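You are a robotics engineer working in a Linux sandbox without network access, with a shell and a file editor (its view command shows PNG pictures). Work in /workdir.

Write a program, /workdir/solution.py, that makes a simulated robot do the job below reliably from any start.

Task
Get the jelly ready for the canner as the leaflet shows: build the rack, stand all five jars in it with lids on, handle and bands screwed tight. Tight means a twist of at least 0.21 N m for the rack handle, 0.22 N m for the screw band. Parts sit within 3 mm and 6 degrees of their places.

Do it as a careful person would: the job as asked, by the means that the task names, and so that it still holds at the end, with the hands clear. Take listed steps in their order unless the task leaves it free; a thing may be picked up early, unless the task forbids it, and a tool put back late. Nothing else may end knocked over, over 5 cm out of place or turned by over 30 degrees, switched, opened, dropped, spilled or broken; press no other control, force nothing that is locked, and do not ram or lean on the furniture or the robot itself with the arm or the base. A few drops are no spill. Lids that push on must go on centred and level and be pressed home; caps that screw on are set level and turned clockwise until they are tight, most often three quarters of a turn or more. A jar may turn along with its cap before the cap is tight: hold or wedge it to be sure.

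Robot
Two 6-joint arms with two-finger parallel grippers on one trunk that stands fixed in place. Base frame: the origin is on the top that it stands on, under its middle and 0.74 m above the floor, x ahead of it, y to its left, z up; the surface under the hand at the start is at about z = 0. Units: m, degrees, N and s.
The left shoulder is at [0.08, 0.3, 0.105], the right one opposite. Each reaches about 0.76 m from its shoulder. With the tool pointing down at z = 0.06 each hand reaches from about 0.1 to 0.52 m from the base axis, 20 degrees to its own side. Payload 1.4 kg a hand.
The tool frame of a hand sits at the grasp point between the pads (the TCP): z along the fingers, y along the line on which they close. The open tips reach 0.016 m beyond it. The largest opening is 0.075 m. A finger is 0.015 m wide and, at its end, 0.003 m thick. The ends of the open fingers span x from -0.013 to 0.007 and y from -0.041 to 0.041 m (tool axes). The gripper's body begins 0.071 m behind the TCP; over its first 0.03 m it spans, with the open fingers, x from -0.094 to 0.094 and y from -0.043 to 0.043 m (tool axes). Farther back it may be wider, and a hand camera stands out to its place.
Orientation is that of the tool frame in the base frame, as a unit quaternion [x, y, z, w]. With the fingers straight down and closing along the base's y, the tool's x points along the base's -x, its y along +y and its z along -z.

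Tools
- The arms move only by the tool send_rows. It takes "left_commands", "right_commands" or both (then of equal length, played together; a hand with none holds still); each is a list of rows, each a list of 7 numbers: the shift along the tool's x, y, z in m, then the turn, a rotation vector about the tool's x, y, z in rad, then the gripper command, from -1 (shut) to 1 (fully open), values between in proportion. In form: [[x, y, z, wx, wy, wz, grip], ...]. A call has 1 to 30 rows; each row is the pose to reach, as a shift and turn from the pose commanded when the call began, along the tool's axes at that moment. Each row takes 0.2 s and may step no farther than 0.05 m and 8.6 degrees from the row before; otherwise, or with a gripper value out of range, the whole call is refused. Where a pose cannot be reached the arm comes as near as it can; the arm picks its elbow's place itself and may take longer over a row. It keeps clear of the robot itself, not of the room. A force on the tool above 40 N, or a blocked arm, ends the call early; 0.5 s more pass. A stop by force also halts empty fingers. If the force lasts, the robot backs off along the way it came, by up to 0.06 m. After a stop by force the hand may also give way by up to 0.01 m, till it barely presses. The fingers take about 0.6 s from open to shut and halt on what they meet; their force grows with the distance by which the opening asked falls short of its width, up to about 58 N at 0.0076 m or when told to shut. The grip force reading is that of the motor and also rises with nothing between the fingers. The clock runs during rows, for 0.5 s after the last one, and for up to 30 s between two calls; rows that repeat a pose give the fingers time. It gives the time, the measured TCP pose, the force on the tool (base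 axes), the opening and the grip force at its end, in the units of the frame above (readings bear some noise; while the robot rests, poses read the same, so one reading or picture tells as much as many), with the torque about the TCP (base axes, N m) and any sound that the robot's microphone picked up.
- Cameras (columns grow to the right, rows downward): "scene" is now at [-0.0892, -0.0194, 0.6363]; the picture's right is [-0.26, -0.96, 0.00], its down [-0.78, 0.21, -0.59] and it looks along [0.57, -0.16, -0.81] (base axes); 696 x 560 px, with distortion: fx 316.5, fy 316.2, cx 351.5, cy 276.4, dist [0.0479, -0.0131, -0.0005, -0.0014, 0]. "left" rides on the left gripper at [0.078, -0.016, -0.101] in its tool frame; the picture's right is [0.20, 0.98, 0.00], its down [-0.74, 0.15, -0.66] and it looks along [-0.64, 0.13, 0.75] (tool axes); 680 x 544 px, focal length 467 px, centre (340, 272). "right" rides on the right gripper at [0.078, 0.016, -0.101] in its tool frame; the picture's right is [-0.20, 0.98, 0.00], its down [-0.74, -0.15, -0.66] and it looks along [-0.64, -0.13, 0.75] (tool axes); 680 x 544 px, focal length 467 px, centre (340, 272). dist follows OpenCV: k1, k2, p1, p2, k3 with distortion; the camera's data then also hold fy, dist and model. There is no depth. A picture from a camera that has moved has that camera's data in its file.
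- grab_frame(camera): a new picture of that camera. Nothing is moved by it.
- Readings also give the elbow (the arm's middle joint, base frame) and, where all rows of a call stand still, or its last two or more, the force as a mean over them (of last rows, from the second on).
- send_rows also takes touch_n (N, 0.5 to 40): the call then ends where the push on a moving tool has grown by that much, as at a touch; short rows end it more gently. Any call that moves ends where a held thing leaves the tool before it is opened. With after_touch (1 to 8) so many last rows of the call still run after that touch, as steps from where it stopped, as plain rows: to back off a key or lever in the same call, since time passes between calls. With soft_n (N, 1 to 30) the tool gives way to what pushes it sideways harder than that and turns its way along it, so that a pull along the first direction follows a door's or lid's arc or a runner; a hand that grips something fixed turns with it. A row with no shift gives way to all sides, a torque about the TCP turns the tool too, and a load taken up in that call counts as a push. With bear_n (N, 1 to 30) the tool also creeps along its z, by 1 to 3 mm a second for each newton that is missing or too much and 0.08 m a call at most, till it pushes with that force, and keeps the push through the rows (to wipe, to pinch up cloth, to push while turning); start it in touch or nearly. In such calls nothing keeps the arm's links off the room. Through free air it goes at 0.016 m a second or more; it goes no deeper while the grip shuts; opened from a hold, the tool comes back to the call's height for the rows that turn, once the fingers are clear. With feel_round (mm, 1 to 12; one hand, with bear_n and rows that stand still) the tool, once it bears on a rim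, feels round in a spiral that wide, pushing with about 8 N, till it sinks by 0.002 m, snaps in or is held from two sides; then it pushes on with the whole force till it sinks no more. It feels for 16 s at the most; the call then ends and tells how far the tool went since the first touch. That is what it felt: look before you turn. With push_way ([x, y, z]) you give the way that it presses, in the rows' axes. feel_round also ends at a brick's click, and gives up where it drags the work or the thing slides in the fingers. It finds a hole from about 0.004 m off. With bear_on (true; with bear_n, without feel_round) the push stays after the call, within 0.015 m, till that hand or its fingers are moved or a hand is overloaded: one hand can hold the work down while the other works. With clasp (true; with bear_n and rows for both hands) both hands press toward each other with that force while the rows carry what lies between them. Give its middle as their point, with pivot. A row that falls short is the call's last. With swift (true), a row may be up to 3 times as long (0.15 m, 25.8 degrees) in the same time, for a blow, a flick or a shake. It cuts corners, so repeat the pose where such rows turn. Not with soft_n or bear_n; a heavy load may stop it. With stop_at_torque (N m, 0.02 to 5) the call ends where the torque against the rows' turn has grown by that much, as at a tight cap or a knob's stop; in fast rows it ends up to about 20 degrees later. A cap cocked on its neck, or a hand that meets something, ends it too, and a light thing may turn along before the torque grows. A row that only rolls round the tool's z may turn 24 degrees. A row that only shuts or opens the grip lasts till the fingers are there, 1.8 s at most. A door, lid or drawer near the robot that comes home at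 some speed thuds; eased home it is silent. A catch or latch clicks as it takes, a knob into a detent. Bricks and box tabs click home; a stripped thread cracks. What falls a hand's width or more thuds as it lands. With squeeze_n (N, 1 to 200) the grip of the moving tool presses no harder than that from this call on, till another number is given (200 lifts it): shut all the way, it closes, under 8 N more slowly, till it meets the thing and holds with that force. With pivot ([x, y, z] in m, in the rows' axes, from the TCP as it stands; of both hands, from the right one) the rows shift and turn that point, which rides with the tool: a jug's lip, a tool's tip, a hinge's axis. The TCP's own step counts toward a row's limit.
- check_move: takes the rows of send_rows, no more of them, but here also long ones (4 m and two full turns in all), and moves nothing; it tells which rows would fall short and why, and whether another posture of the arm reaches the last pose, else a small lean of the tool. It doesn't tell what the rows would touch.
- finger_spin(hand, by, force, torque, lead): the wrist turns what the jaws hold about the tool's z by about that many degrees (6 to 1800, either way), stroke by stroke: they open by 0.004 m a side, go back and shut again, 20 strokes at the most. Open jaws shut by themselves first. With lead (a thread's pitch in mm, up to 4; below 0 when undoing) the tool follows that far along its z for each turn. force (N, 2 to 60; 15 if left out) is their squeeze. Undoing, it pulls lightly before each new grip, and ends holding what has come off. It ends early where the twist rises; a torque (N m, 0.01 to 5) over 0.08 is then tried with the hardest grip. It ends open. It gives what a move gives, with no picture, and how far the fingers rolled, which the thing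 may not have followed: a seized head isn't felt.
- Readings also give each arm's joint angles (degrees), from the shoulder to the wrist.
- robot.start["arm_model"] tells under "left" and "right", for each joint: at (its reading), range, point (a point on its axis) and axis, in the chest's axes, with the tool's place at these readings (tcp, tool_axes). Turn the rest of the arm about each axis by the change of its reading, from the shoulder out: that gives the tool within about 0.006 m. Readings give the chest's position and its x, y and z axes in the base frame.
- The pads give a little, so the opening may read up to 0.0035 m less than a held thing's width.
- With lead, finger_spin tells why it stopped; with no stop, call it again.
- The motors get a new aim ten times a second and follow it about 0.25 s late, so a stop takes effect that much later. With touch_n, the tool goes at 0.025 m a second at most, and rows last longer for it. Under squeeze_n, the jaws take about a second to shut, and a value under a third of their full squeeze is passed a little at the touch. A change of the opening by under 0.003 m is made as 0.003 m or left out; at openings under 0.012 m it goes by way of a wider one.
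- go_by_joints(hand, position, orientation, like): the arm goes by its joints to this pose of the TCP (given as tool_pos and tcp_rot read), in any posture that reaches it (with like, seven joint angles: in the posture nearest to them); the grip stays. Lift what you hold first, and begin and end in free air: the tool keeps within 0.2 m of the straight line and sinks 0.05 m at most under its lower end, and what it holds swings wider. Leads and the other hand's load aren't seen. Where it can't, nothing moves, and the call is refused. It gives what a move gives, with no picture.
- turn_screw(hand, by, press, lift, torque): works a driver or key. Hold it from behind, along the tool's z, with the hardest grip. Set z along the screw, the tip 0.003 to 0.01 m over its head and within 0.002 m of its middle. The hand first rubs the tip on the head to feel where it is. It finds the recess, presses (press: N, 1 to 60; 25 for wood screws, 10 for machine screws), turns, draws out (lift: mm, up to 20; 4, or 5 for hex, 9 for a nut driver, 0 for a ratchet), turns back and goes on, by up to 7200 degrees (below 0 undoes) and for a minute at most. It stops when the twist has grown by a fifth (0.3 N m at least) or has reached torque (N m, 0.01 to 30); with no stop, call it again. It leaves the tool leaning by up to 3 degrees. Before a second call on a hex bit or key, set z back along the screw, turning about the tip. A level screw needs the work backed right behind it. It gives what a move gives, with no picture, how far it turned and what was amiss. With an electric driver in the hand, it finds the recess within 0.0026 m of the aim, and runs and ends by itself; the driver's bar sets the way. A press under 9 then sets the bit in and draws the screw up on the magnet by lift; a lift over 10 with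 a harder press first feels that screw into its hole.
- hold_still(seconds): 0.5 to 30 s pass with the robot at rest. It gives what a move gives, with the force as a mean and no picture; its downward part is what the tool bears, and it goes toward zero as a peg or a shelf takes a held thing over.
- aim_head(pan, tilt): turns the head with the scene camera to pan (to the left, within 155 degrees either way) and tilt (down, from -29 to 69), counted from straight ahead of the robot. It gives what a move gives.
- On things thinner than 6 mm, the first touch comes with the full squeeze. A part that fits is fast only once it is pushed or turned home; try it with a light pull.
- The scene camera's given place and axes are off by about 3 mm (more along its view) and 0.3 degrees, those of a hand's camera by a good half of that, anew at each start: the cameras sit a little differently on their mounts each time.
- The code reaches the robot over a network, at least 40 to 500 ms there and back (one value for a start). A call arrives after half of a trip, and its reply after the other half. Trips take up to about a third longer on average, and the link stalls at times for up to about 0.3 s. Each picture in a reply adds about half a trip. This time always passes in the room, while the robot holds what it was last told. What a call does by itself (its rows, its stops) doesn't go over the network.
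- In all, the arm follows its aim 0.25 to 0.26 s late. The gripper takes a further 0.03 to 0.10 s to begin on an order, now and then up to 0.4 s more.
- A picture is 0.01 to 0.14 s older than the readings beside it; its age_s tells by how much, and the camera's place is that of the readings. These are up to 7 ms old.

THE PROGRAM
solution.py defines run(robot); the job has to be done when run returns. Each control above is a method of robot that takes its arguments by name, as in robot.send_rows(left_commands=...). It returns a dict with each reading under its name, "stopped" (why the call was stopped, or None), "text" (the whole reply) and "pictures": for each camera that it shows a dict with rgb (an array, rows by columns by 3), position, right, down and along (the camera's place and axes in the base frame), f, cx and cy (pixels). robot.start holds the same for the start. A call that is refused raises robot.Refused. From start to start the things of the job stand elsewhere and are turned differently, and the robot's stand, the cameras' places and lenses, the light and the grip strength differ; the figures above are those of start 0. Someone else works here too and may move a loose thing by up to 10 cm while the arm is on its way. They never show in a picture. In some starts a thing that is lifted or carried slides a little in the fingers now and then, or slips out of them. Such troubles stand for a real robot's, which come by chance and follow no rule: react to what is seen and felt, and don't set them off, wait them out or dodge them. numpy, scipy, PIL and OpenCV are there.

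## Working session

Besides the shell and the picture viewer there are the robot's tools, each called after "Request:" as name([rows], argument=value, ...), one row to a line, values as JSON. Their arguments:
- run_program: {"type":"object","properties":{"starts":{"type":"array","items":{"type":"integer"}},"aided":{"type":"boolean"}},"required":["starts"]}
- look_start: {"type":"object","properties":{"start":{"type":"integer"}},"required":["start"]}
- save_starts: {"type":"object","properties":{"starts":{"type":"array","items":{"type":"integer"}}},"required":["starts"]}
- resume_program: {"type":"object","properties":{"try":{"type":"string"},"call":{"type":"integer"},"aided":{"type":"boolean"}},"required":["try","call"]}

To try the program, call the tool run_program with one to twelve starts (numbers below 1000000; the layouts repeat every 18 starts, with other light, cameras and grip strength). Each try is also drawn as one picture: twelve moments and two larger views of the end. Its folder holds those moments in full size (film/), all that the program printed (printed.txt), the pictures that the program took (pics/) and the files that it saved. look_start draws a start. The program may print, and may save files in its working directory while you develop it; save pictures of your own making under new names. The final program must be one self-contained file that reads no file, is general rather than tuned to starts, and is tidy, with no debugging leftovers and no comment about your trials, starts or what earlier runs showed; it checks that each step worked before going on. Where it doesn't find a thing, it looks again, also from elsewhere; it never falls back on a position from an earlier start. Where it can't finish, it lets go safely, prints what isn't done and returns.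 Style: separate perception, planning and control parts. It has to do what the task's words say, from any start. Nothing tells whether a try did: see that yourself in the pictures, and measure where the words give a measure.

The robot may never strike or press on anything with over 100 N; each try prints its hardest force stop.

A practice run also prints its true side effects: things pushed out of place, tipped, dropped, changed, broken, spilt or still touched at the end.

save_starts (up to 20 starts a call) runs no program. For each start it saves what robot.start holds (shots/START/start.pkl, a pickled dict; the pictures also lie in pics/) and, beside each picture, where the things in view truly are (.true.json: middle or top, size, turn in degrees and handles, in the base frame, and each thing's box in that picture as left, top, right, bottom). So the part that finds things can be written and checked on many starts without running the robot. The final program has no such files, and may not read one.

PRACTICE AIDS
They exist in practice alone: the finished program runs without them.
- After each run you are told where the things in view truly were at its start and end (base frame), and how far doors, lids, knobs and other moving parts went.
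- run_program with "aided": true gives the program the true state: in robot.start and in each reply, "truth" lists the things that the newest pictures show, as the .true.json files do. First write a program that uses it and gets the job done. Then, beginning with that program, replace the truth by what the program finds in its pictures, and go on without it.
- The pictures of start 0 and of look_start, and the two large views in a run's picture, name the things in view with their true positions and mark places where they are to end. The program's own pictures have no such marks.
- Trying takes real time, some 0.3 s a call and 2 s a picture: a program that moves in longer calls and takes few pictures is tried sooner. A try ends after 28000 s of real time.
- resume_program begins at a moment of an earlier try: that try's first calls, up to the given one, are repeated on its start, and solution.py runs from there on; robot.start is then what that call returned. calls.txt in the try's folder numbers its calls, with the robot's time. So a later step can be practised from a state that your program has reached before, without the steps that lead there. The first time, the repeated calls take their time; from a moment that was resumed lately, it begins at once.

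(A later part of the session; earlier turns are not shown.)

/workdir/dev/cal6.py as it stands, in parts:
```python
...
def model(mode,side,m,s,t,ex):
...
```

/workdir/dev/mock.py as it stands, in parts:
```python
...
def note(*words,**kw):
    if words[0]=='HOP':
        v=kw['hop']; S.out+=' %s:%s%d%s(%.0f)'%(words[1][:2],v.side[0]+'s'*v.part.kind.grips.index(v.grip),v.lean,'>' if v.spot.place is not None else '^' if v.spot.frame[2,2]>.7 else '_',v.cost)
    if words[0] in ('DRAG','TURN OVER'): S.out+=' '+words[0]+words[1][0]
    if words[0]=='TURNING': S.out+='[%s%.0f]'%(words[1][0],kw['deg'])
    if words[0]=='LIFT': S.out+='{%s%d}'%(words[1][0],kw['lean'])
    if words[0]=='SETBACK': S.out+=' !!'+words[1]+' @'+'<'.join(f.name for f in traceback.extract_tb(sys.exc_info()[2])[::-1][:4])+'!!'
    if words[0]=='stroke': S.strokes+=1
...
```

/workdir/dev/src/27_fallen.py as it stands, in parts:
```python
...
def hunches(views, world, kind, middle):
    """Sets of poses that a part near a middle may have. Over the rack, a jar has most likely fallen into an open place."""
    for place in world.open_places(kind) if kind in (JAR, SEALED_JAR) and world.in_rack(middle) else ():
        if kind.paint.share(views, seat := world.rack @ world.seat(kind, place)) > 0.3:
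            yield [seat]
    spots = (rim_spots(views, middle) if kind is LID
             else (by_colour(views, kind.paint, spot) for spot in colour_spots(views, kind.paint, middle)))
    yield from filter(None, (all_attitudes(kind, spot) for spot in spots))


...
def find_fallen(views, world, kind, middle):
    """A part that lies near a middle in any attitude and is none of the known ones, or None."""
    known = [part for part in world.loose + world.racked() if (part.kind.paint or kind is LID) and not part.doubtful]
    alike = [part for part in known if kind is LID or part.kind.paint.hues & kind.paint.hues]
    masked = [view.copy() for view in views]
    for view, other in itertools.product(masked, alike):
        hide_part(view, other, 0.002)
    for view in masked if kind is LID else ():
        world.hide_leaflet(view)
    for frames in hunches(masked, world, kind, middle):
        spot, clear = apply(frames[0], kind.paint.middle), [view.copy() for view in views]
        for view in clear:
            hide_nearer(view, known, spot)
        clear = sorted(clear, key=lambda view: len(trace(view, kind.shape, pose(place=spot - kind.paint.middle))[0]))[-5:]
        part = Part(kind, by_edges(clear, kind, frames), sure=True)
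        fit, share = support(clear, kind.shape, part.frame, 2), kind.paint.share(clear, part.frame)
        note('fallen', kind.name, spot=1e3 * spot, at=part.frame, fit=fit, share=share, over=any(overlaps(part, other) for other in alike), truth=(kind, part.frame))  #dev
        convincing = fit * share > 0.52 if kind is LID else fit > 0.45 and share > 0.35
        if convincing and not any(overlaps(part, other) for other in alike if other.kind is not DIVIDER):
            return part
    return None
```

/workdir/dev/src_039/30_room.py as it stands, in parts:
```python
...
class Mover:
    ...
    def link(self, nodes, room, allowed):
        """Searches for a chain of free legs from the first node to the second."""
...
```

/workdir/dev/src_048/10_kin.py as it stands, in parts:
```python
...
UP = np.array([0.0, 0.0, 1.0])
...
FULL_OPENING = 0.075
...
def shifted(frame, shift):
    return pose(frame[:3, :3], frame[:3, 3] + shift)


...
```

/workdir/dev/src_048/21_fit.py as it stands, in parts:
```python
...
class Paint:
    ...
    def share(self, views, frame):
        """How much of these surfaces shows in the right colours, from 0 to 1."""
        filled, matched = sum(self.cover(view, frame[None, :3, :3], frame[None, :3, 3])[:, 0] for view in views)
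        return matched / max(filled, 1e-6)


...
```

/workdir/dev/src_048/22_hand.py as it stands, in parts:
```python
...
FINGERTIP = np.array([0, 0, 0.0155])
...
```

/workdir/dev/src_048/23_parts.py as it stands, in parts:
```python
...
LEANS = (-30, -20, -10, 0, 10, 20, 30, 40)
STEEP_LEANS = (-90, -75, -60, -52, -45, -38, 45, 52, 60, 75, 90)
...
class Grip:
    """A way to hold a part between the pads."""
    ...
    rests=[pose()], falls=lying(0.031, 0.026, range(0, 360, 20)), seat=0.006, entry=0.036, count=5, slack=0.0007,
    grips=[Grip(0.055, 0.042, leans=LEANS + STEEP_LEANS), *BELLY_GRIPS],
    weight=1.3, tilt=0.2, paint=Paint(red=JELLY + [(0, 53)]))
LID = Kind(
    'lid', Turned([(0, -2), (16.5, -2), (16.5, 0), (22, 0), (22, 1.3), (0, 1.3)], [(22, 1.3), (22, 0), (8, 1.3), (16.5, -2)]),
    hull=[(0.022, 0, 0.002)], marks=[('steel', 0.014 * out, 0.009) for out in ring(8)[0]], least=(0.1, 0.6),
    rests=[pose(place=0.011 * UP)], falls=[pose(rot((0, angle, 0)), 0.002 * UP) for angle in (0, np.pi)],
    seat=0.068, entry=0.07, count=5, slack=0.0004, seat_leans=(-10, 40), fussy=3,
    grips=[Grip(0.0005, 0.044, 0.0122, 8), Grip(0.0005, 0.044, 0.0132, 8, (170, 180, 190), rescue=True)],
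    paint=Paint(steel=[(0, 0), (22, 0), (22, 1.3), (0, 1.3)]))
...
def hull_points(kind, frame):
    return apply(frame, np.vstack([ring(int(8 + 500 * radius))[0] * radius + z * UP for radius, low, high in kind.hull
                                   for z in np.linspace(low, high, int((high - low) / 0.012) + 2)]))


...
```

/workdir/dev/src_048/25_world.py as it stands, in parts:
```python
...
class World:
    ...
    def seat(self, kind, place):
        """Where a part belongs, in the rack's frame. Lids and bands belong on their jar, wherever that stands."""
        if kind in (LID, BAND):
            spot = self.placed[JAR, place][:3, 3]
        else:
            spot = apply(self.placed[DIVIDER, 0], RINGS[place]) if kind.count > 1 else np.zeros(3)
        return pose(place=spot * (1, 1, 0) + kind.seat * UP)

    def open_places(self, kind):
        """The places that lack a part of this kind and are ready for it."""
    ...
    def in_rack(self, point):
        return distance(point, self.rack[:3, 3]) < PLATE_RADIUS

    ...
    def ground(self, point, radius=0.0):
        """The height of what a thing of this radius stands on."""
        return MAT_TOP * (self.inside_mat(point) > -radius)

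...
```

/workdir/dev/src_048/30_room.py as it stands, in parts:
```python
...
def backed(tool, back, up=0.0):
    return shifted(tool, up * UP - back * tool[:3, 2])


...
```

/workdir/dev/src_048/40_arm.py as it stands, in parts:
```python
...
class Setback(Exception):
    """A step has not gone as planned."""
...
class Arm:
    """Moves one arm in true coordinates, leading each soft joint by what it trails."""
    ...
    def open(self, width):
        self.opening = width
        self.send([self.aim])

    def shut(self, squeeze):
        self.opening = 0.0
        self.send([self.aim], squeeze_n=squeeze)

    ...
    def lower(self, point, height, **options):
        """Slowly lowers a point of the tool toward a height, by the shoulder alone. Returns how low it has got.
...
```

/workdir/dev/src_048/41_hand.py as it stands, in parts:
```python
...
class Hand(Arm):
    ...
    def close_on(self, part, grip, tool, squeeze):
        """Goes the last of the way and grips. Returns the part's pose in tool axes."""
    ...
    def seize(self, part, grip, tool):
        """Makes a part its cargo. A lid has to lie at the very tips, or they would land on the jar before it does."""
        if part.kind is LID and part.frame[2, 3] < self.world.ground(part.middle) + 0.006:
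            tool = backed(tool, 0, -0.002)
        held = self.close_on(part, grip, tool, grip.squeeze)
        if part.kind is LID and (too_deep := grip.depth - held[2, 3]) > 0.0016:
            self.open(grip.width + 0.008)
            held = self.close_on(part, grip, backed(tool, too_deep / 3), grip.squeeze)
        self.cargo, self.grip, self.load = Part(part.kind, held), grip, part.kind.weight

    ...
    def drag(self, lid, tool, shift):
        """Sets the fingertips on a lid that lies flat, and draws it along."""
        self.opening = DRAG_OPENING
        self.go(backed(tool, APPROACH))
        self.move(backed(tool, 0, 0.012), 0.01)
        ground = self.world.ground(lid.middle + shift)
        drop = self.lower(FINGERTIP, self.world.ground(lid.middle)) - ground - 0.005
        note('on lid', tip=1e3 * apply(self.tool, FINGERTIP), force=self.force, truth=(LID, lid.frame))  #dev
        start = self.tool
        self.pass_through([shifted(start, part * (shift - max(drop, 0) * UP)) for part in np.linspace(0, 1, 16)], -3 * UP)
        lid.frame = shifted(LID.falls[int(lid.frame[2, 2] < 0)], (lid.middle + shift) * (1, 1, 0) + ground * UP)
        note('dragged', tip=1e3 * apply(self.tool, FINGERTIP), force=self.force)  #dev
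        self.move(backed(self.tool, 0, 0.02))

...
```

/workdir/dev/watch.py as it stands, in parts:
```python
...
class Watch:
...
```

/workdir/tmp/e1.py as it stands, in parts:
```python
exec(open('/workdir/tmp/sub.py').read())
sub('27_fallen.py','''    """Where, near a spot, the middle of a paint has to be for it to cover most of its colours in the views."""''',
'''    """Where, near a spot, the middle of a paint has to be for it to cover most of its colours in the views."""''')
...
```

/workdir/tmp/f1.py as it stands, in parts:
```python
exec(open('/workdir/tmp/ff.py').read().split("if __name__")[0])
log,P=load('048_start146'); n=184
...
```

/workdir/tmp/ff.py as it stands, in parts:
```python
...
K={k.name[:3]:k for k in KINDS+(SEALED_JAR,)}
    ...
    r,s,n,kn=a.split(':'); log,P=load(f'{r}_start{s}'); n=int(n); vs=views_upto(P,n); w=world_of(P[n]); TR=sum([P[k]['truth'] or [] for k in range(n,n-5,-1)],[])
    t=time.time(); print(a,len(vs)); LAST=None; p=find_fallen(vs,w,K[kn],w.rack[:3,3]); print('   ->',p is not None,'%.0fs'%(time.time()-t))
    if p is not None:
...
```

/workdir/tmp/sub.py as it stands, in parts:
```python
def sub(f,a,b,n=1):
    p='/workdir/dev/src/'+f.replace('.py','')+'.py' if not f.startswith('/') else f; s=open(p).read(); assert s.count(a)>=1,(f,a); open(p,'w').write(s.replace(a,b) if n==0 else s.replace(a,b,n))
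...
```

```bash
cd /workdir; python3 - <<'E'
s=open('/workdir/tmp/ff.py').read()
s=s.replace("t=time.time(); print(a,len(vs));","w.loose=[p for p in w.loose if p.kind is not K[kn] or not (w.in_rack(p.middle) or abs(p.frame[2,3]-.02)<1e-6)]; t=time.time(); print(a,len(vs),'open',w.open_places(K[kn]),[round(K[kn].paint.share(vs,w.rack@w.seat(K[kn],p)),2) for p in w.open_places(K[kn])] if kn in ('jar','sea') else '');")
open('/workdir/tmp/ff.py','w').write(s)
E
python3 tmp/ff.py 048:146:184:sea 048:146:220:sea 047:129:248:sea 047:129:263:sea 047:130:274:sea 047:130:287:sea 047:134:405:sea 046:130:337:sea 046:134:277:sea 048:146:89:jar 048:156:263:jar 046:134:104:jar 046:135:76:jar 2>&1 | cut -c1-150
```

```text
048:146:184:sea 7 open [4] [np.float64(0.39)]
   spot [351. -63.  39.] mid [352. -60.  39.] t1 fit 0.78 share 0.49  [[1.0, -0.0, -2.0, 0]]
   -> True 5s
048:146:220:sea 7 open [4] [np.float64(0.29)]
   spot [351. -63.  39.] mid [352. -60.  39.] t1 fit 0.75 share 0.40  [[1.0, -0.0, -2.0, 0]]
   -> True 5s
047:129:248:sea 7 open [1] [np.float64(0.33)]
   spot [439. 182.  39.] mid [438. 181.  40.] t0 fit 0.79 share 0.45  [[-2.0, 3.0, -3.0, 0]]
   -> True 5s
047:129:263:sea 7 open [1] [np.float64(0.05)]
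   spot [257. 111.  24.] mid [257. 114.  26.] t90 fit 0.78 share 0.79  [[-1.0, 0.0, 0.0, 90]]
   -> True 15s
047:130:274:sea 7 open [2] [np.float64(0.53)]
   spot [ 370. -183.   39.] mid [ 370. -183.   40.] t1 fit 0.79 share 0.50  [[-2.0, -3.0, -3.0, 0]]
   -> True 5s
047:130:287:sea 6 open [2] [np.float64(0.01)]
   spot [ 204. -157.   26.] mid [ 204. -157.   24.] t90 fit 0.65 share 0.80  [[-1.0, -2.0, 2.0, 90]]
   -> True 16s
047:134:405:sea 7 open [3] [np.float64(0.5)]
   spot [361. 193.  39.] mid [365. 193.  39.] t1 fit 0.73 share 0.54  [[-3.0, 3.0, -2.0, 0]]
   -> True 5s
046:130:337:sea 7 open [1] [np.float64(0.0)]
   spot [240. -99.  37.] mid [ 241. -101.   38.] t11 fit 0.77 share 0.63  [[-2.0, -1.0, -3.0, 11]]
   -> True 21s
046:134:277:sea 6 open [0] [np.float64(0.02)]
   spot [308. 136.  21.] mid [302. 142.  27.] t92 fit 0.67 share 0.64  [[-4.0, 3.0, -1.0, 90]]
   -> True 12s
048:146:89:jar 7 open [2, 3] [np.float64(0.03), np.float64(0.07)]
   spot [344. -54.  16.] mid [353. -55.  23.] t92 fit 0.41 share 0.61 OVER [[-1.0, -6.0, 14.0, 0]]
   -> False 12s
048:156:263:jar 6 open [0] [np.float64(0.08)]
   -> False 0s
046:134:104:jar 6 open [0, 2, 3] [np.float64(0.02), np.float64(0.01), np.float64(0.01)]
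   -> False 0s
046:135:76:jar 6 open [1, 2, 3] [np.float64(0.0), np.float64(0.0), np.float64(0.03)]
   spot [ 461. -118.   33.] mid [ 462. -118.   33.] t1 fit 0.70 share 0.92  [[-2.0, -1.0, -2.0, 0]]
   -> True 20s
```

```bash
cd /workdir; cat > tmp/e2.py <<'E'
exec(open('/workdir/tmp/sub.py').read())
sub('27_fallen.py','world.seat(kind, place)) > 0.3:','world.seat(kind, place)) > 0.18:')
sub('27_fallen.py','convincing = fit * share > 0.52 if kind is LID else fit > 0.45 and share > 0.35','convincing = fit > 0.45 and fit * share > (0.52 if kind is LID else 0.18)')
sub('23_parts.py','Grip(0.0005, 0.044, 0.0132, 8, (170, 180, 190), rescue=True)','Grip(0.0005, 0.044, 0.0132, 3, (170, 180, 190), rescue=True)')
sub('23_parts.py','Grip(0.055, 0.042, leans=LEANS + STEEP_LEANS)','Grip(0.055, 0.042, 0.0095, leans=LEANS + STEEP_LEANS)')
sub('41_hand.py','''        if part.kind is LID and part.frame[2, 3] < self.world.ground(part.middle) + 0.006:
            tool = backed(tool, 0, -0.002)
        held = self.close_on(part, grip, tool, grip.squeeze)
        if part.kind is LID and (too_deep := grip.depth - held[2, 3]) > 0.0016:
''','''        flat = part.kind is LID and part.frame[2, 3] < self.world.ground(part.middle) + 0.006
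        held = self.close_on(part, grip, backed(tool, 0, -0.0035 * flat), grip.squeeze)
        if part.kind is LID and not flat and (too_deep := grip.depth - held[2, 3]) > 0.0016:
''')
sub('41_hand.py','''        ground = self.world.ground(lid.middle + shift)
        drop = self.lower(FINGERTIP, self.world.ground(lid.middle)) - ground - 0.005
''','''        drop = self.lower(FINGERTIP, self.world.ground(lid.middle)) - self.world.ground(lid.middle + shift) - 0.005
''')
sub('41_hand.py','''        lid.frame = shifted(LID.falls[int(lid.frame[2, 2] < 0)], (lid.middle + shift) * (1, 1, 0) + ground * UP)
''','''        lid.frame, lid.doubtful = shifted(lid.frame, shift / 2), True
''')
sub('41_hand.py','''and draws it along."""''','''and draws it along. It may lag behind."""''')
E
python3 tmp/e2.py; grep -n "def drag" -A16 dev/src/41_hand.py; cat dev/src/00_head.py dev/watch.py; python3 dev/lint.py
```

```text
184:    def drag(self, lid, tool, shift):
185-        """Sets the fingertips on a lid that lies flat, and draws it along. It may lag behind."""
186-        self.opening = DRAG_OPENING
187-        self.go(backed(tool, APPROACH))
188-        self.move(backed(tool, 0, 0.012), 0.01)
189-        drop = self.lower(FINGERTIP, self.world.ground(lid.middle)) - self.world.ground(lid.middle + shift) - 0.005
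190-        note('on lid', tip=1e3 * apply(self.tool, FINGERTIP), force=self.force, truth=(LID, lid.frame))  #dev
191-        start = self.tool
192-        self.pass_through([shifted(start, part * (shift - max(drop, 0) * UP)) for part in np.linspace(0, 1, 16)], -3 * UP)
193-        lid.frame, lid.doubtful = shifted(lid.frame, shift / 2), True
194-        note('dragged', tip=1e3 * apply(self.tool, FINGERTIP), force=self.force)  #dev
195-        self.move(backed(self.tool, 0, 0.02))
196-
197-    def abandon(self):
198-        """Lowers the cargo onto whatever is below it and lets go."""
199-        with suppress(Setback):
200-            self.lower(self.foot, -0.005, touch_n=6)
import copy
import itertools
from collections import Counter
from contextlib import contextmanager, suppress
from dataclasses import dataclass, replace
from functools import cache, cached_property, lru_cache
from operator import itemgetter

import cv2
import numpy as np
from scipy.ndimage import gaussian_filter, maximum_filter
from scipy.optimize import least_squares
from scipy.signal import fftconvolve
from scipy.spatial import cKDTree
from scipy.spatial.transform import Rotation

first, second = itemgetter(0), itemgetter(1)


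# ---- development only ----
import pickle, time, traceback
np.set_printoptions(precision=2, suppress=True, linewidth=220)
TRUE_NAMES = {'jar': 'jelly', 'sealed jar': 'jelly'}
class Watch:
    log = []; truth = []; t = 0; ncall = 0; npic = 0; job = None; lines = []; t0 = time.time(); marks = []; t0sim = 0; span = 4200; most = 14
def _fmt(k, v):
    if k in ('truth', 'truth2'):
        kind, F = v; name = kind if isinstance(kind, str) else TRUE_NAMES.get(kind.name, kind.name)
        c = F[:3, 3] if isinstance(kind, str) else Part(kind, F).middle
        ts = sorted([t for t in Watch.truth if name in t['name']], key=lambda t: distance(t['centre'], c))[:1]
        return ''.join('T[%s %+.0f,%+.0f z%.0f y%d t%d]' % (name[:3], *((np.array(t['centre']) - c)[:2] * 1e3), 1e3 * t['foot_top_z'][0], t['yaw'], t['tilt']) for t in ts)
    if k == 'hop':
        held = inverse(v.tool) @ v.frame
        return '%s grip%d lean%.0f from %s to %s %s cost %.1f q%s' % (v.side, v.part.kind.grips.index(v.grip), np.degrees(np.arctan2(-held[0, 2], -held[2, 2])), _fmt('', v.frame), v.spot.place, _fmt('', v.spot.frame), v.cost, np.degrees(solve_joints(v.side, v.tool)).round().astype(int))
    if k == 'world':
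        return ' '.join('%s%s(%.0f,%.0f)' % (p.kind.name[0], ('' if p.upright else '_') + '?' * p.doubtful, *p.middle[:2] * 1e3) for p in v.loose)
    if k == 'trace': return ' < '.join('%s:%d' % (f.name, f.lineno) for f in traceback.extract_tb(__import__('sys').exc_info()[2])[::-1])
    if isinstance(v, np.ndarray) and v.shape == (4, 4): return '(%.0f,%.0f,%.1f t%.0f)' % (*v[:3, 3] * 1e3, np.degrees(np.arccos(np.clip(v[2, 2], -1, 1))))
    if isinstance(v, np.ndarray) and v.shape == (6,) and k in ('moved', 'miss', 'off'): return '%s=(%.1f %.1f %.1f|%.1f %.1f %.1f)' % (k, *v[:3] * 1e3, *np.degrees(v[3:]))
    if isinstance(v, np.ndarray): return '%s=[%s]' % (k, ' '.join(('%.1f' if np.abs(v).max() > 2 else '%.2f') % x for x in v.ravel()))
    return '%s=%.2f' % (k, v) if isinstance(v, float) else '%s=%s' % (k, v)
def note(*words, **kw):
    line = '%5.0f #%d p%d ' % (Watch.t, Watch.ncall, Watch.npic) + ' '.join(words) + ' ' + ' '.join(_fmt(k, v) for k, v in kw.items())
    Watch.lines.append(line)
    if Watch.job:
        with open('notes.txt', 'a') as f: f.write(line + '\n')
def dump_world(w):
    P = lambda p: (p.kind.name, p.frame.copy(), p.sure)
    return dict(mats=w.mats, leaflet=w.leaflet, rack=w.rack, cloth=w.cloth, pucks=list(w.pucks), loose=[P(p) for p in w.loose], ghosts=[P(p) for p in w.ghosts],
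                placed={(k.name, p): f for (k, p), f in w.placed.items()}, tight={(k.name, p) for k, p in w.tight}, sealed=set(w.sealed), upset={k.name for k in w.upset})
class Cap(Exception): pass
class Spy:
    def __init__(s, robot): s._r = robot; s.start = robot.start; s.Refused = robot.Refused
    def __getattr__(s, name):
        f = getattr(s._r, name)
        def g(**kw):
            if Watch.t - Watch.t0sim > Watch.span or Watch.job.setbacks > Watch.most: raise Cap()
            r = f(**kw); Watch.ncall += 1; Watch.t = r.get('t', Watch.t)
            if r.get('truth') is not None: Watch.truth = r['truth']
            if r.get('sound'): note('SOUND', str(r['sound']))
            for l in r.get('text', '').split('\n'):
                if 'short by' in l or 'out of reach' in l or 'itself' in l: note('SHORT', l[:260])
            if r.get('pictures'):
                Watch.npic += 1; job = Watch.job
                Watch.log.append(dict(npic=Watch.npic, ncall=Watch.ncall, t=Watch.t, truth=r.get('truth'), pic={c: {k: v for k, v in p.items() if k != 'rgb'} for c, p in r['pictures'].items()}, world=dump_world(job.world),
                    state={side: dict(tool=h.tool, q=h.q, cam=h.tool @ h.model.mount, width=h.width, values=h.model.values, cargo=h.cargo and (h.cargo.kind.name, h.cargo.frame.copy(), h.cargo.kind is SEALED_JAR)) for side, h in job.hands.items()}))
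                if Watch.npic % 20 == 0: pickle.dump(Watch.log, open('log.pkl', 'wb'))
            return r
        return g
def watch(job):
    Watch.job = job; job.link.robot = Spy(job.link.robot)
_run = run
def run(robot):
    try: _run(robot)
    except Cap: print('CAP', Watch.job.world.undone())
    finally:
        pickle.dump(Watch.log, open('log.pkl', 'wb')); print('t=%.0f calls=%d pics=%d real=%.0f cpu=%.0f' % (Watch.t, Watch.ncall, Watch.npic, time.time() - Watch.t0, time.process_time()))
unused globals []
unused local outline {'eye'}
long lines [645, 661, 794, 859, 956, 1062, 1134, 1199, 1411, 1479, 1544, 1579, 1889, 1897, 1949, 1969, 2076, 2564, 2659, 2742, 3197, 3203, 3206, 3208, 3209, 3210, 3211, 3212, 3215, 3221, 3222, 3237, 3238, 3249, 3257, 3259, 3260, 3263]
```

```bash
cd /workdir; cat > dev/inject.py <<'E'
_follow = Arm.follow
def follow(self, path, push=None):
    cargo = getattr(self, 'cargo', None)
    if cargo and push is None and all(arm.opening for arm in self.link.arms if arm is not self):
        if not hasattr(Watch, 'due'):
            rng = np.random.default_rng(int(abs(self.world.rack[0, 3]) * 1e7))
            early = rng.choice(['jar', 'handle', 'divider', 'spacer'], p=[.5, .3, .1, .1]); late = rng.choice(['lid', 'band'], p=[.65, .35])
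            rows = dict(jar=200, handle=50, divider=35, spacer=40, lid=200, band=170)
            Watch.due = {'sealed jar': rng.integers(0, 300), str(early): rng.integers(0, rows[early]), str(late): rng.integers(0, rows[late])}
            note('DUE', str(Watch.due))
        name = cargo.kind.name
        if name in Watch.due:
            for k, q in enumerate(path):
                at = self.model.tool(q) @ cargo.frame
                if hull_points(cargo.kind, at)[:, 2].min() > 0.028 and k > 0:
                    Watch.due[name] -= 1
                    if Watch.due[name] < 0:
                        del Watch.due[name]
                        _follow(self, list(path)[:k + 1])
                        note('INJECT', name, at=self.carried); self.open(min(self.grip.width + 0.022, FULL_OPENING)); self.shut(8)
                        raise Setback('injected drop')
    return _follow(self, path, push)
Arm.follow = follow
Watch.span, Watch.most = 4500, 18
E
cat dev/src/10_kin.py dev/src/20_view.py
```

```text
# ---------------------------------------------------------------------------
# Geometry and the arms' kinematics
# ---------------------------------------------------------------------------

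UP = np.array([0.0, 0.0, 1.0])
SIDES = ('left', 'right')
BASES = {'left': np.array([0.06, 0.3, 0.0]), 'right': np.array([0.06, -0.3, 0.0])}
TOOL_DOWN = np.diag([-1.0, 1.0, -1.0])
JOINT_AXES = np.array([[0, 0, 1], [0, 1, 0], [0, 1, 0], [0, 1, 0], [-1, 0, 0], [0, 0, -1]], float)
JOINT_POINTS = np.array([[0, 0, 0], [0.02, 0, 0.105], [0.02, 0, 0.369],
                         [0.265, 0, 0.429], [0.265, 0, 0.355], [0.265, 0, 0.355]])
FULL_OPENING = 0.075
HOME_TCP = np.array([0.221, 0, 0.1887])
WRIST_CENTRE = np.array([-0.044, 0, -0.1663])    # in tool axes
JOINT_LOW = np.radians([-148, -88, -55, -178, -88, -118])
JOINT_HIGH = np.radians([148, 118, 85, -2, 88, 118])
LINK_MASSES = ((1, 1.47, (0.02, 0, 0.24)), (2, 1.0, (0.14, 0, 0.42)), (3, 0.47, (0.29, 0, 0.39)),
               (4, 0.4, (0.265, 0, 0.34)), (5, 0.75, (0.255, 0, 0.28)))


def opposite(side):
    return SIDES[side == 'left']


def unit(v):
    return np.asarray(v, float) / np.linalg.norm(v)


def distance(a, b):
    """The distance between two points as seen from above."""
    return np.hypot(a[0] - b[0], a[1] - b[1])


def bearing(v):
    return np.arctan2(v[1], v[0])


def heading(angle):
    return np.array([np.cos(angle), np.sin(angle), 0.0])


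def rot(vector):
    return cv2.Rodrigues(np.asarray(vector, float))[0]


def rotvec(matrix):
    return Rotation.from_matrix(matrix).as_rotvec()


def pose(turn=None, place=(0, 0, 0)):
    matrix = np.eye(4)
    if turn is not None:
        matrix[:3, :3] = turn
    matrix[:3, 3] = place
    return matrix


def inverse(frame):
    return pose(frame[:3, :3].T, -frame[:3, :3].T @ frame[:3, 3])


def apply(frame, points):
    return np.asarray(points, float) @ frame[:3, :3].T + frame[:3, 3]


def shifted(frame, shift):
    return pose(frame[:3, :3], frame[:3, 3] + shift)


def nudge(six):
    return pose(rot(six[3:6]), six[:3])


def gap(a, b):
    """Shift and turn, in base axes, that take frame a to frame b."""
    return np.r_[b[:3, 3] - a[:3, 3], rotvec(b[:3, :3] @ a[:3, :3].T)]


def blend(a, b, part):
    step = gap(a, b) * part
    return pose(rot(step[3:]) @ a[:3, :3], a[:3, 3] + step[:3])


def nearest_rotation(columns):
    u, _, v = np.linalg.svd(np.column_stack(columns))
    return u @ v


def link_frames(side, q, stand=np.eye(4)):
    frame, frames = stand @ pose(place=BASES[side]), []
    for axis, point, angle in zip(JOINT_AXES, JOINT_POINTS, q):
        turn = rot(axis * angle)
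        frame = frame @ pose(turn, point - turn @ point)
        frames.append(frame)
    return frames


def forward(side, q, stand=np.eye(4)):
    return link_frames(side, q, stand)[-1] @ pose(TOOL_DOWN, HOME_TCP)


def joint_lines(frames):
    axes = np.array([f[:3, :3] @ axis for f, axis in zip(frames, JOINT_AXES)])
    points = np.array([apply(f, point) for f, point in zip(frames, JOINT_POINTS)])
    return axes, points


def jacobian(side, q):
    frames = link_frames(side, q)
    axes, points = joint_lines(frames)
    return np.vstack([np.cross(axes, apply(frames[-1], HOME_TCP) - points).T, axes.T])


def gravity_torques(q):
    frames = link_frames('left', q)
    axes, points = joint_lines(frames)
    torques = np.zeros(6)
    for link, mass, centre in LINK_MASSES:
        arm = apply(frames[link], centre) - points
        torques[:link + 1] += 9.81 * mass * (axes[:, 1] * arm[:, 0] - axes[:, 0] * arm[:, 1])[:link + 1]
    return torques


def solve_joints(side, tool):
    """The joint angles that give this tool pose, or None beyond the arm's length."""
    wrist = apply(tool, WRIST_CENTRE) - BASES[side]
    swing = bearing(wrist)
    m = rot((0, 0, -swing)) @ tool[:3, :3] @ TOOL_DOWN
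    pitch = np.arctan2(m[0, 2], m[2, 2])
    out = np.hypot(wrist[0], wrist[1]) + 0.074 * np.sin(pitch) - 0.02
    high = wrist[2] + 0.074 * np.cos(pitch) - 0.105
    upper, fore = 0.264, np.hypot(0.245, 0.06)
    cosine = (out ** 2 + high ** 2 - upper ** 2 - fore ** 2) / (2 * upper * fore)
    if abs(cosine) > 1:
        return None
    bend = np.arccos(cosine)
    shoulder = np.arctan2(out, high) - np.arctan2(fore * np.sin(bend), upper + fore * cosine)
    elbow = bend - np.arctan2(0.245, 0.06)
    return np.array([swing, shoulder, elbow, pitch - shoulder - elbow,
                     np.arcsin(np.clip(m[1, 2], -1, 1)), -np.arctan2(m[1, 0], m[1, 1])])


def shoulder_lever(side, q, point):
    """How far a point sinks for each radian that the shoulder turns."""
    return (point - BASES[side]) @ heading(q[0]) - JOINT_POINTS[1, 0]


def tool_pose(place, yaw, lean=0.0):
    """Fingers down with the camera looking along yaw, then tipped that way by lean."""
    return pose(rot((0, 0, yaw)) @ rot((0, -lean, 0)) @ TOOL_DOWN, place)


def camera_mount(side):
    s = 1 if side == 'right' else -1
    turn = nearest_rotation([(-0.203 * s, 0.9792, 0), (-0.7385, -0.1535 * s, -0.6567),
                             (-0.643, -0.133 * s, 0.7542)])
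    return pose(turn, (0.0778, 0.0161 * s, -0.1013))


# ---------------------------------------------------------------------------
# Perception: pictures and the rack plate
# ---------------------------------------------------------------------------

PLATE_RADIUS, PLATE_TOP = 0.104, 0.006
PLATE_HOLES = np.array([radius * heading(2 * np.pi * k / count)
                        for radius, count in ((0.028, 10), (0.048, 15), (0.068, 20), (0.088, 25))
                        for k in range(count)])
TABLE_SPOTS = np.stack(np.meshgrid(np.arange(-0.04, 0.56, 0.01), np.arange(-0.5, 0.5, 0.01), [0.0]), -1)[:, :, 0]

# Log ratios of red and of blue to green, counted from those of the table's wood.
COLOURS = {'wood': (0.02, 0), 'mat': (-0.51, 0.16), 'steel': (-0.29, 0.36), 'jelly': (0.18, 0.3),
           'knob': (0.72, 0.28), 'gold': (-0.14, -0.25), 'cloth': (-0.8, 0.45)}


class View:
    """An undistorted picture with its camera's pose and the part of it that the robot hides."""

    def __init__(self, picture, frame=None):
        self.rgb = np.ascontiguousarray(picture['rgb'])
        self.focal = picture['f']
        self.centre = np.array([picture['cx'], picture['cy']]) - 0.5
        self.matrix = np.array([[self.focal, 0, self.centre[0]], [0, self.focal, self.centre[1]], [0, 0, 1]])
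        self.hidden = np.zeros(self.rgb.shape[:2], np.uint8)
        if 'dist' in picture:
            lens = self.matrix.copy()
            lens[1, 1] = picture['fy']
            self.rgb, shown = (cv2.undistort(image, lens, np.array(picture['dist'], float), None, self.matrix)
                               for image in (self.rgb, 255 - self.hidden))
            self.hidden = cv2.dilate((shown < 255).view(np.uint8), np.ones((5, 5)))
        self.told = pose(nearest_rotation([picture[k] for k in ('right', 'down', 'along')]), picture['position'])
        self.frame = self.told if frame is None else frame

    @property
    def eye(self):
        return self.frame[:3, 3]

    @cached_property
    def slopes(self):
        """The colour structure tensor (xx, xy, yy) of the picture's log tones."""
        tone = np.log(cv2.GaussianBlur(self.rgb.astype(np.float32), (0, 0), 0.7) + 30)
        du, dv = (cv2.Sobel(tone, cv2.CV_32F, *order) / 4 for order in ((1, 0), (0, 1)))
        return np.dstack([(du * du).sum(2), (du * dv).sum(2), (dv * dv).sum(2)])

    @cached_property
    def chroma(self):
        tones = np.log(cv2.GaussianBlur(self.rgb.astype(np.float32), (0, 0), 0.6) + 4)
        return tones[..., [0, 2]] - tones[..., 1:2]

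    @cached_property
    def wood(self):
        """The chroma of the table in this picture, which tells the camera's colour cast."""
        pixels = self.project(TABLE_SPOTS)
        table = sample(self.chroma, pixels)[self.shows(pixels)]
        wood = table[(table[:, 0] > 0.12) & (table[:, 1] < -0.25) & (table[:, 0] - table[:, 1] > 0.5)]
        return np.median(wood, 0) if len(wood) > 20 else np.array([0.3, -0.42])

    @cached_property
    def shares(self):
        """For each colour, how much each pixel has of it."""
        chroma = self.chroma - self.wood
        likeness = np.array([np.exp(-np.sum((chroma - c) ** 2, -1) / 0.03) for c in COLOURS.values()], np.float32)
        shares = dict(zip(COLOURS, likeness / (likeness.sum(0) + 1e-3)))
        return dict(shares, red=shares['jelly'] + shares['knob'])

    def copy(self):
        """The same picture with a mask of its own."""
        twin = copy.copy(self)
        twin.hidden = self.hidden.copy()
        return twin

    def project(self, points):
        local = (np.asarray(points, float) - self.eye) @ self.frame[:3, :3]
        return local[..., :2] / np.maximum(local[..., 2:], 1e-3) * self.focal + self.centre

    def rays(self, pixels):
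        flat = (np.asarray(pixels, float) - self.centre) / self.focal
        return np.concatenate([flat, np.ones(flat.shape[:-1] + (1,))], -1) @ self.frame[:3, :3].T

    def on_level(self, pixels, height):
        rays = self.rays(pixels)
        return self.eye + rays * (height - self.eye[2]) / np.minimum(rays[..., 2:], -1e-3)

    def shows(self, pixels, border=3):
        rows, columns = self.hidden.shape
        u, v = pixels[..., 0], pixels[..., 1]
        inside = (u > border) & (v > border) & (u < columns - 1 - border) & (v < rows - 1 - border)
        return inside & (self.hidden[np.where(inside, v, 0).astype(int), np.where(inside, u, 0).astype(int)] == 0)

    def hide(self, corners, spare=3):
        """Masks the outline of a convex body."""
        ahead = corners[(corners - self.eye) @ self.frame[:3, 2] > 0.004]
        if len(ahead) > 2:
            hull = cv2.convexHull(np.clip(self.project(ahead), -9000, 9000).round().astype(np.int32))
            cv2.fillConvexPoly(self.hidden, hull, 1)
            cv2.polylines(self.hidden, [hull], True, 1, 2 * spare + 1)


def sample(image, pixels):
    grid = np.asarray(pixels, np.float32).reshape(-1, pixels.shape[-2], 2)
    values = cv2.remap(image, grid, None, cv2.INTER_LINEAR, borderMode=cv2.BORDER_REPLICATE)
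    return values.reshape(pixels.shape[:-1] + image.shape[2:])


def dark_spots(view):
    """Centres of small dark grey ellipses, in pixels."""
    grey = cv2.GaussianBlur(view.rgb.astype(np.float32).mean(2), (0, 0), 0.8)
    ground = cv2.morphologyEx(grey, cv2.MORPH_CLOSE, cv2.getStructuringElement(cv2.MORPH_ELLIPSE, (31, 31)))
    count, labels, boxes, centres = cv2.connectedComponentsWithStats((grey < 0.8 * ground).astype(np.uint8))
    spots = []
    for label in range(1, count):
        left, top, wide, high, area = boxes[label]
        if not 14 < area < 700:
            continue
        patch = labels[top:top + high, left:left + wide] == label
        thin, long = np.linalg.eigvalsh(np.cov(np.nonzero(patch)))
        colour = view.rgb[top:top + high, left:left + wide][patch].mean(0)
        if long < 8 * thin and area > 3.8 * np.pi * np.sqrt(thin * long) and np.ptp(colour) < 0.42 * colour.max():
            spots.append(centres[label])
    spots = np.reshape(spots, (-1, 2))
    return spots[view.shows(spots, 8)]


def grow_hole_match(seen, placed, seed):
    """Extends a match of two holes to all seen ones. Returns which fit, and their holes."""
    holes = cKDTree(PLATE_HOLES[:, :2])
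    for reach in (0.04, 0.06, 0.09, 0.3, 0.3):
        miss, index = holes.query(placed)
        use = (miss < 0.004) & (np.linalg.norm(seen - seen[seed], axis=1) < reach)
        if use.sum() < 6:
            return np.zeros(len(seen), bool), index
        if reach < 0.05:
            spread = np.c_[seen, np.ones(len(seen))]
            placed = spread @ np.linalg.lstsq(spread[use], PLATE_HOLES[index[use], :2], rcond=None)[0]
        elif (mapping := cv2.findHomography(seen[use], PLATE_HOLES[index[use], :2])[0]) is not None:
            placed = cv2.perspectiveTransform(seen[None], mapping)[0]
    miss, index = holes.query(placed)
    return miss < 0.0008, index


def match_holes(seen):
    """Pairs spots, given on the plate's level, with the hole pattern."""
    near, holes = cKDTree(seen), cKDTree(PLATE_HOLES[:, :2])
    spots, pattern = seen @ (1, 1j), PLATE_HOLES[:, :2] @ (1, 1j)
    one_fifth = np.flatnonzero((np.angle(pattern) + 0.01) % (2 * np.pi) < 0.4 * np.pi)
    best = np.zeros(len(seen), bool), None
    for a in np.argsort(near.query(seen, 7)[0].sum(1))[:4]:
        b = near.query(seen[a], 2)[1][1]
        for i in one_fifth:
            for j in holes.query(PLATE_HOLES[i, :2], 7)[1][1:]:
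                scale = (pattern[j] - pattern[i]) / (spots[b] - spots[a])
                if 0.75 < abs(scale) < 1.3:
                    placed = (spots - spots[a]) * scale + pattern[i]
                    match = grow_hole_match(seen, np.c_[placed.real, placed.imag], a)
                    best = max(best, match, key=lambda m: m[0].sum())
        if best[0].sum() > 0.8 * len(seen):
            break
    return best


def sight_plate(view, middle):
    """The plate's pose in the camera's frame and the number of holes seen, or None."""
    spots = dark_spots(view)
    seen = view.on_level(spots, PLATE_TOP)[:, :2]
    near = np.linalg.norm(seen - middle[:2], axis=1) < 0.15
    if near.sum() < 16:
        return None
    fits, index = match_holes(seen[near])
    if fits.sum() < max(16, 0.55 * near.sum()):
        return None
    holes, spots = PLATE_HOLES[index[fits]], spots[near][fits]
    _, turn, place = cv2.solvePnP(holes, spots, view.matrix, None, flags=cv2.SOLVEPNP_IPPE)
    turn, place = cv2.solvePnPRefineLM(holes, spots, view.matrix, None, turn, place)
    return pose(rot(turn.ravel()), place.ravel()), int(fits.sum())


def plate_pose(values):
    return pose(rot((0, 0, values[2])), (values[0], values[1], PLATE_TOP))


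def fifths(a, b):
    """The turn, by whole fifths, that brings one pose of the plate nearest to another. Its holes repeat so."""
    return pose(rot(UP * 0.4 * np.pi * np.round(bearing((inverse(a) @ b)[:3, 0]) / (0.4 * np.pi))))


def calibrate(sightings, guesses, middle):
    """Fits both arms' models and the plate's pose to sightings of the plate, whose middle the head has seen.

    Returns the models, the plate's pose and each sighting's remaining error in m."""
    size = len(ArmModel.SPREAD)
    torques = [gravity_torques(s['read']) for s in sightings]

    def seen_plate(models, s, torque):
        model = models[s['side']]
        return model.tool(model.true_joints(s['read'], s['ways'], torque)) @ model.mount @ s['plate']

    def unpack(x):
        return ({side: ArmModel(side, guesses[side].mount, guesses[side].home, x[k * size:(k + 1) * size])
                 for k, side in enumerate(SIDES)}, plate_pose(x[-3:]))

    def errors(x):
        models, plate = unpack(x)
        seen = [seen_plate(models, sighting, torque) for sighting, torque in zip(sightings, torques)]
        return np.array([gap(plate @ fifths(plate, each), each) for each in seen])

    def residuals(x):
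        return np.r_[(errors(x) / np.repeat([0.0004, 0.002], 3)).ravel(), x[:-3] / np.tile(ArmModel.SPREAD, 2),
                     (x[-3:-1] - middle[:2]) / 0.003]

    rough = seen_plate(guesses, sightings[0], torques[0])
    start = np.r_[np.zeros(2 * size), rough[:2, 3], bearing(rough[:3, 0])]
    x = least_squares(residuals, start, x_scale=np.r_[np.tile(ArmModel.SPREAD, 2), 0.01, 0.01, 0.04], max_nfev=8).x
    return *unpack(x), np.linalg.norm(errors(x)[:, :3], axis=1)
```

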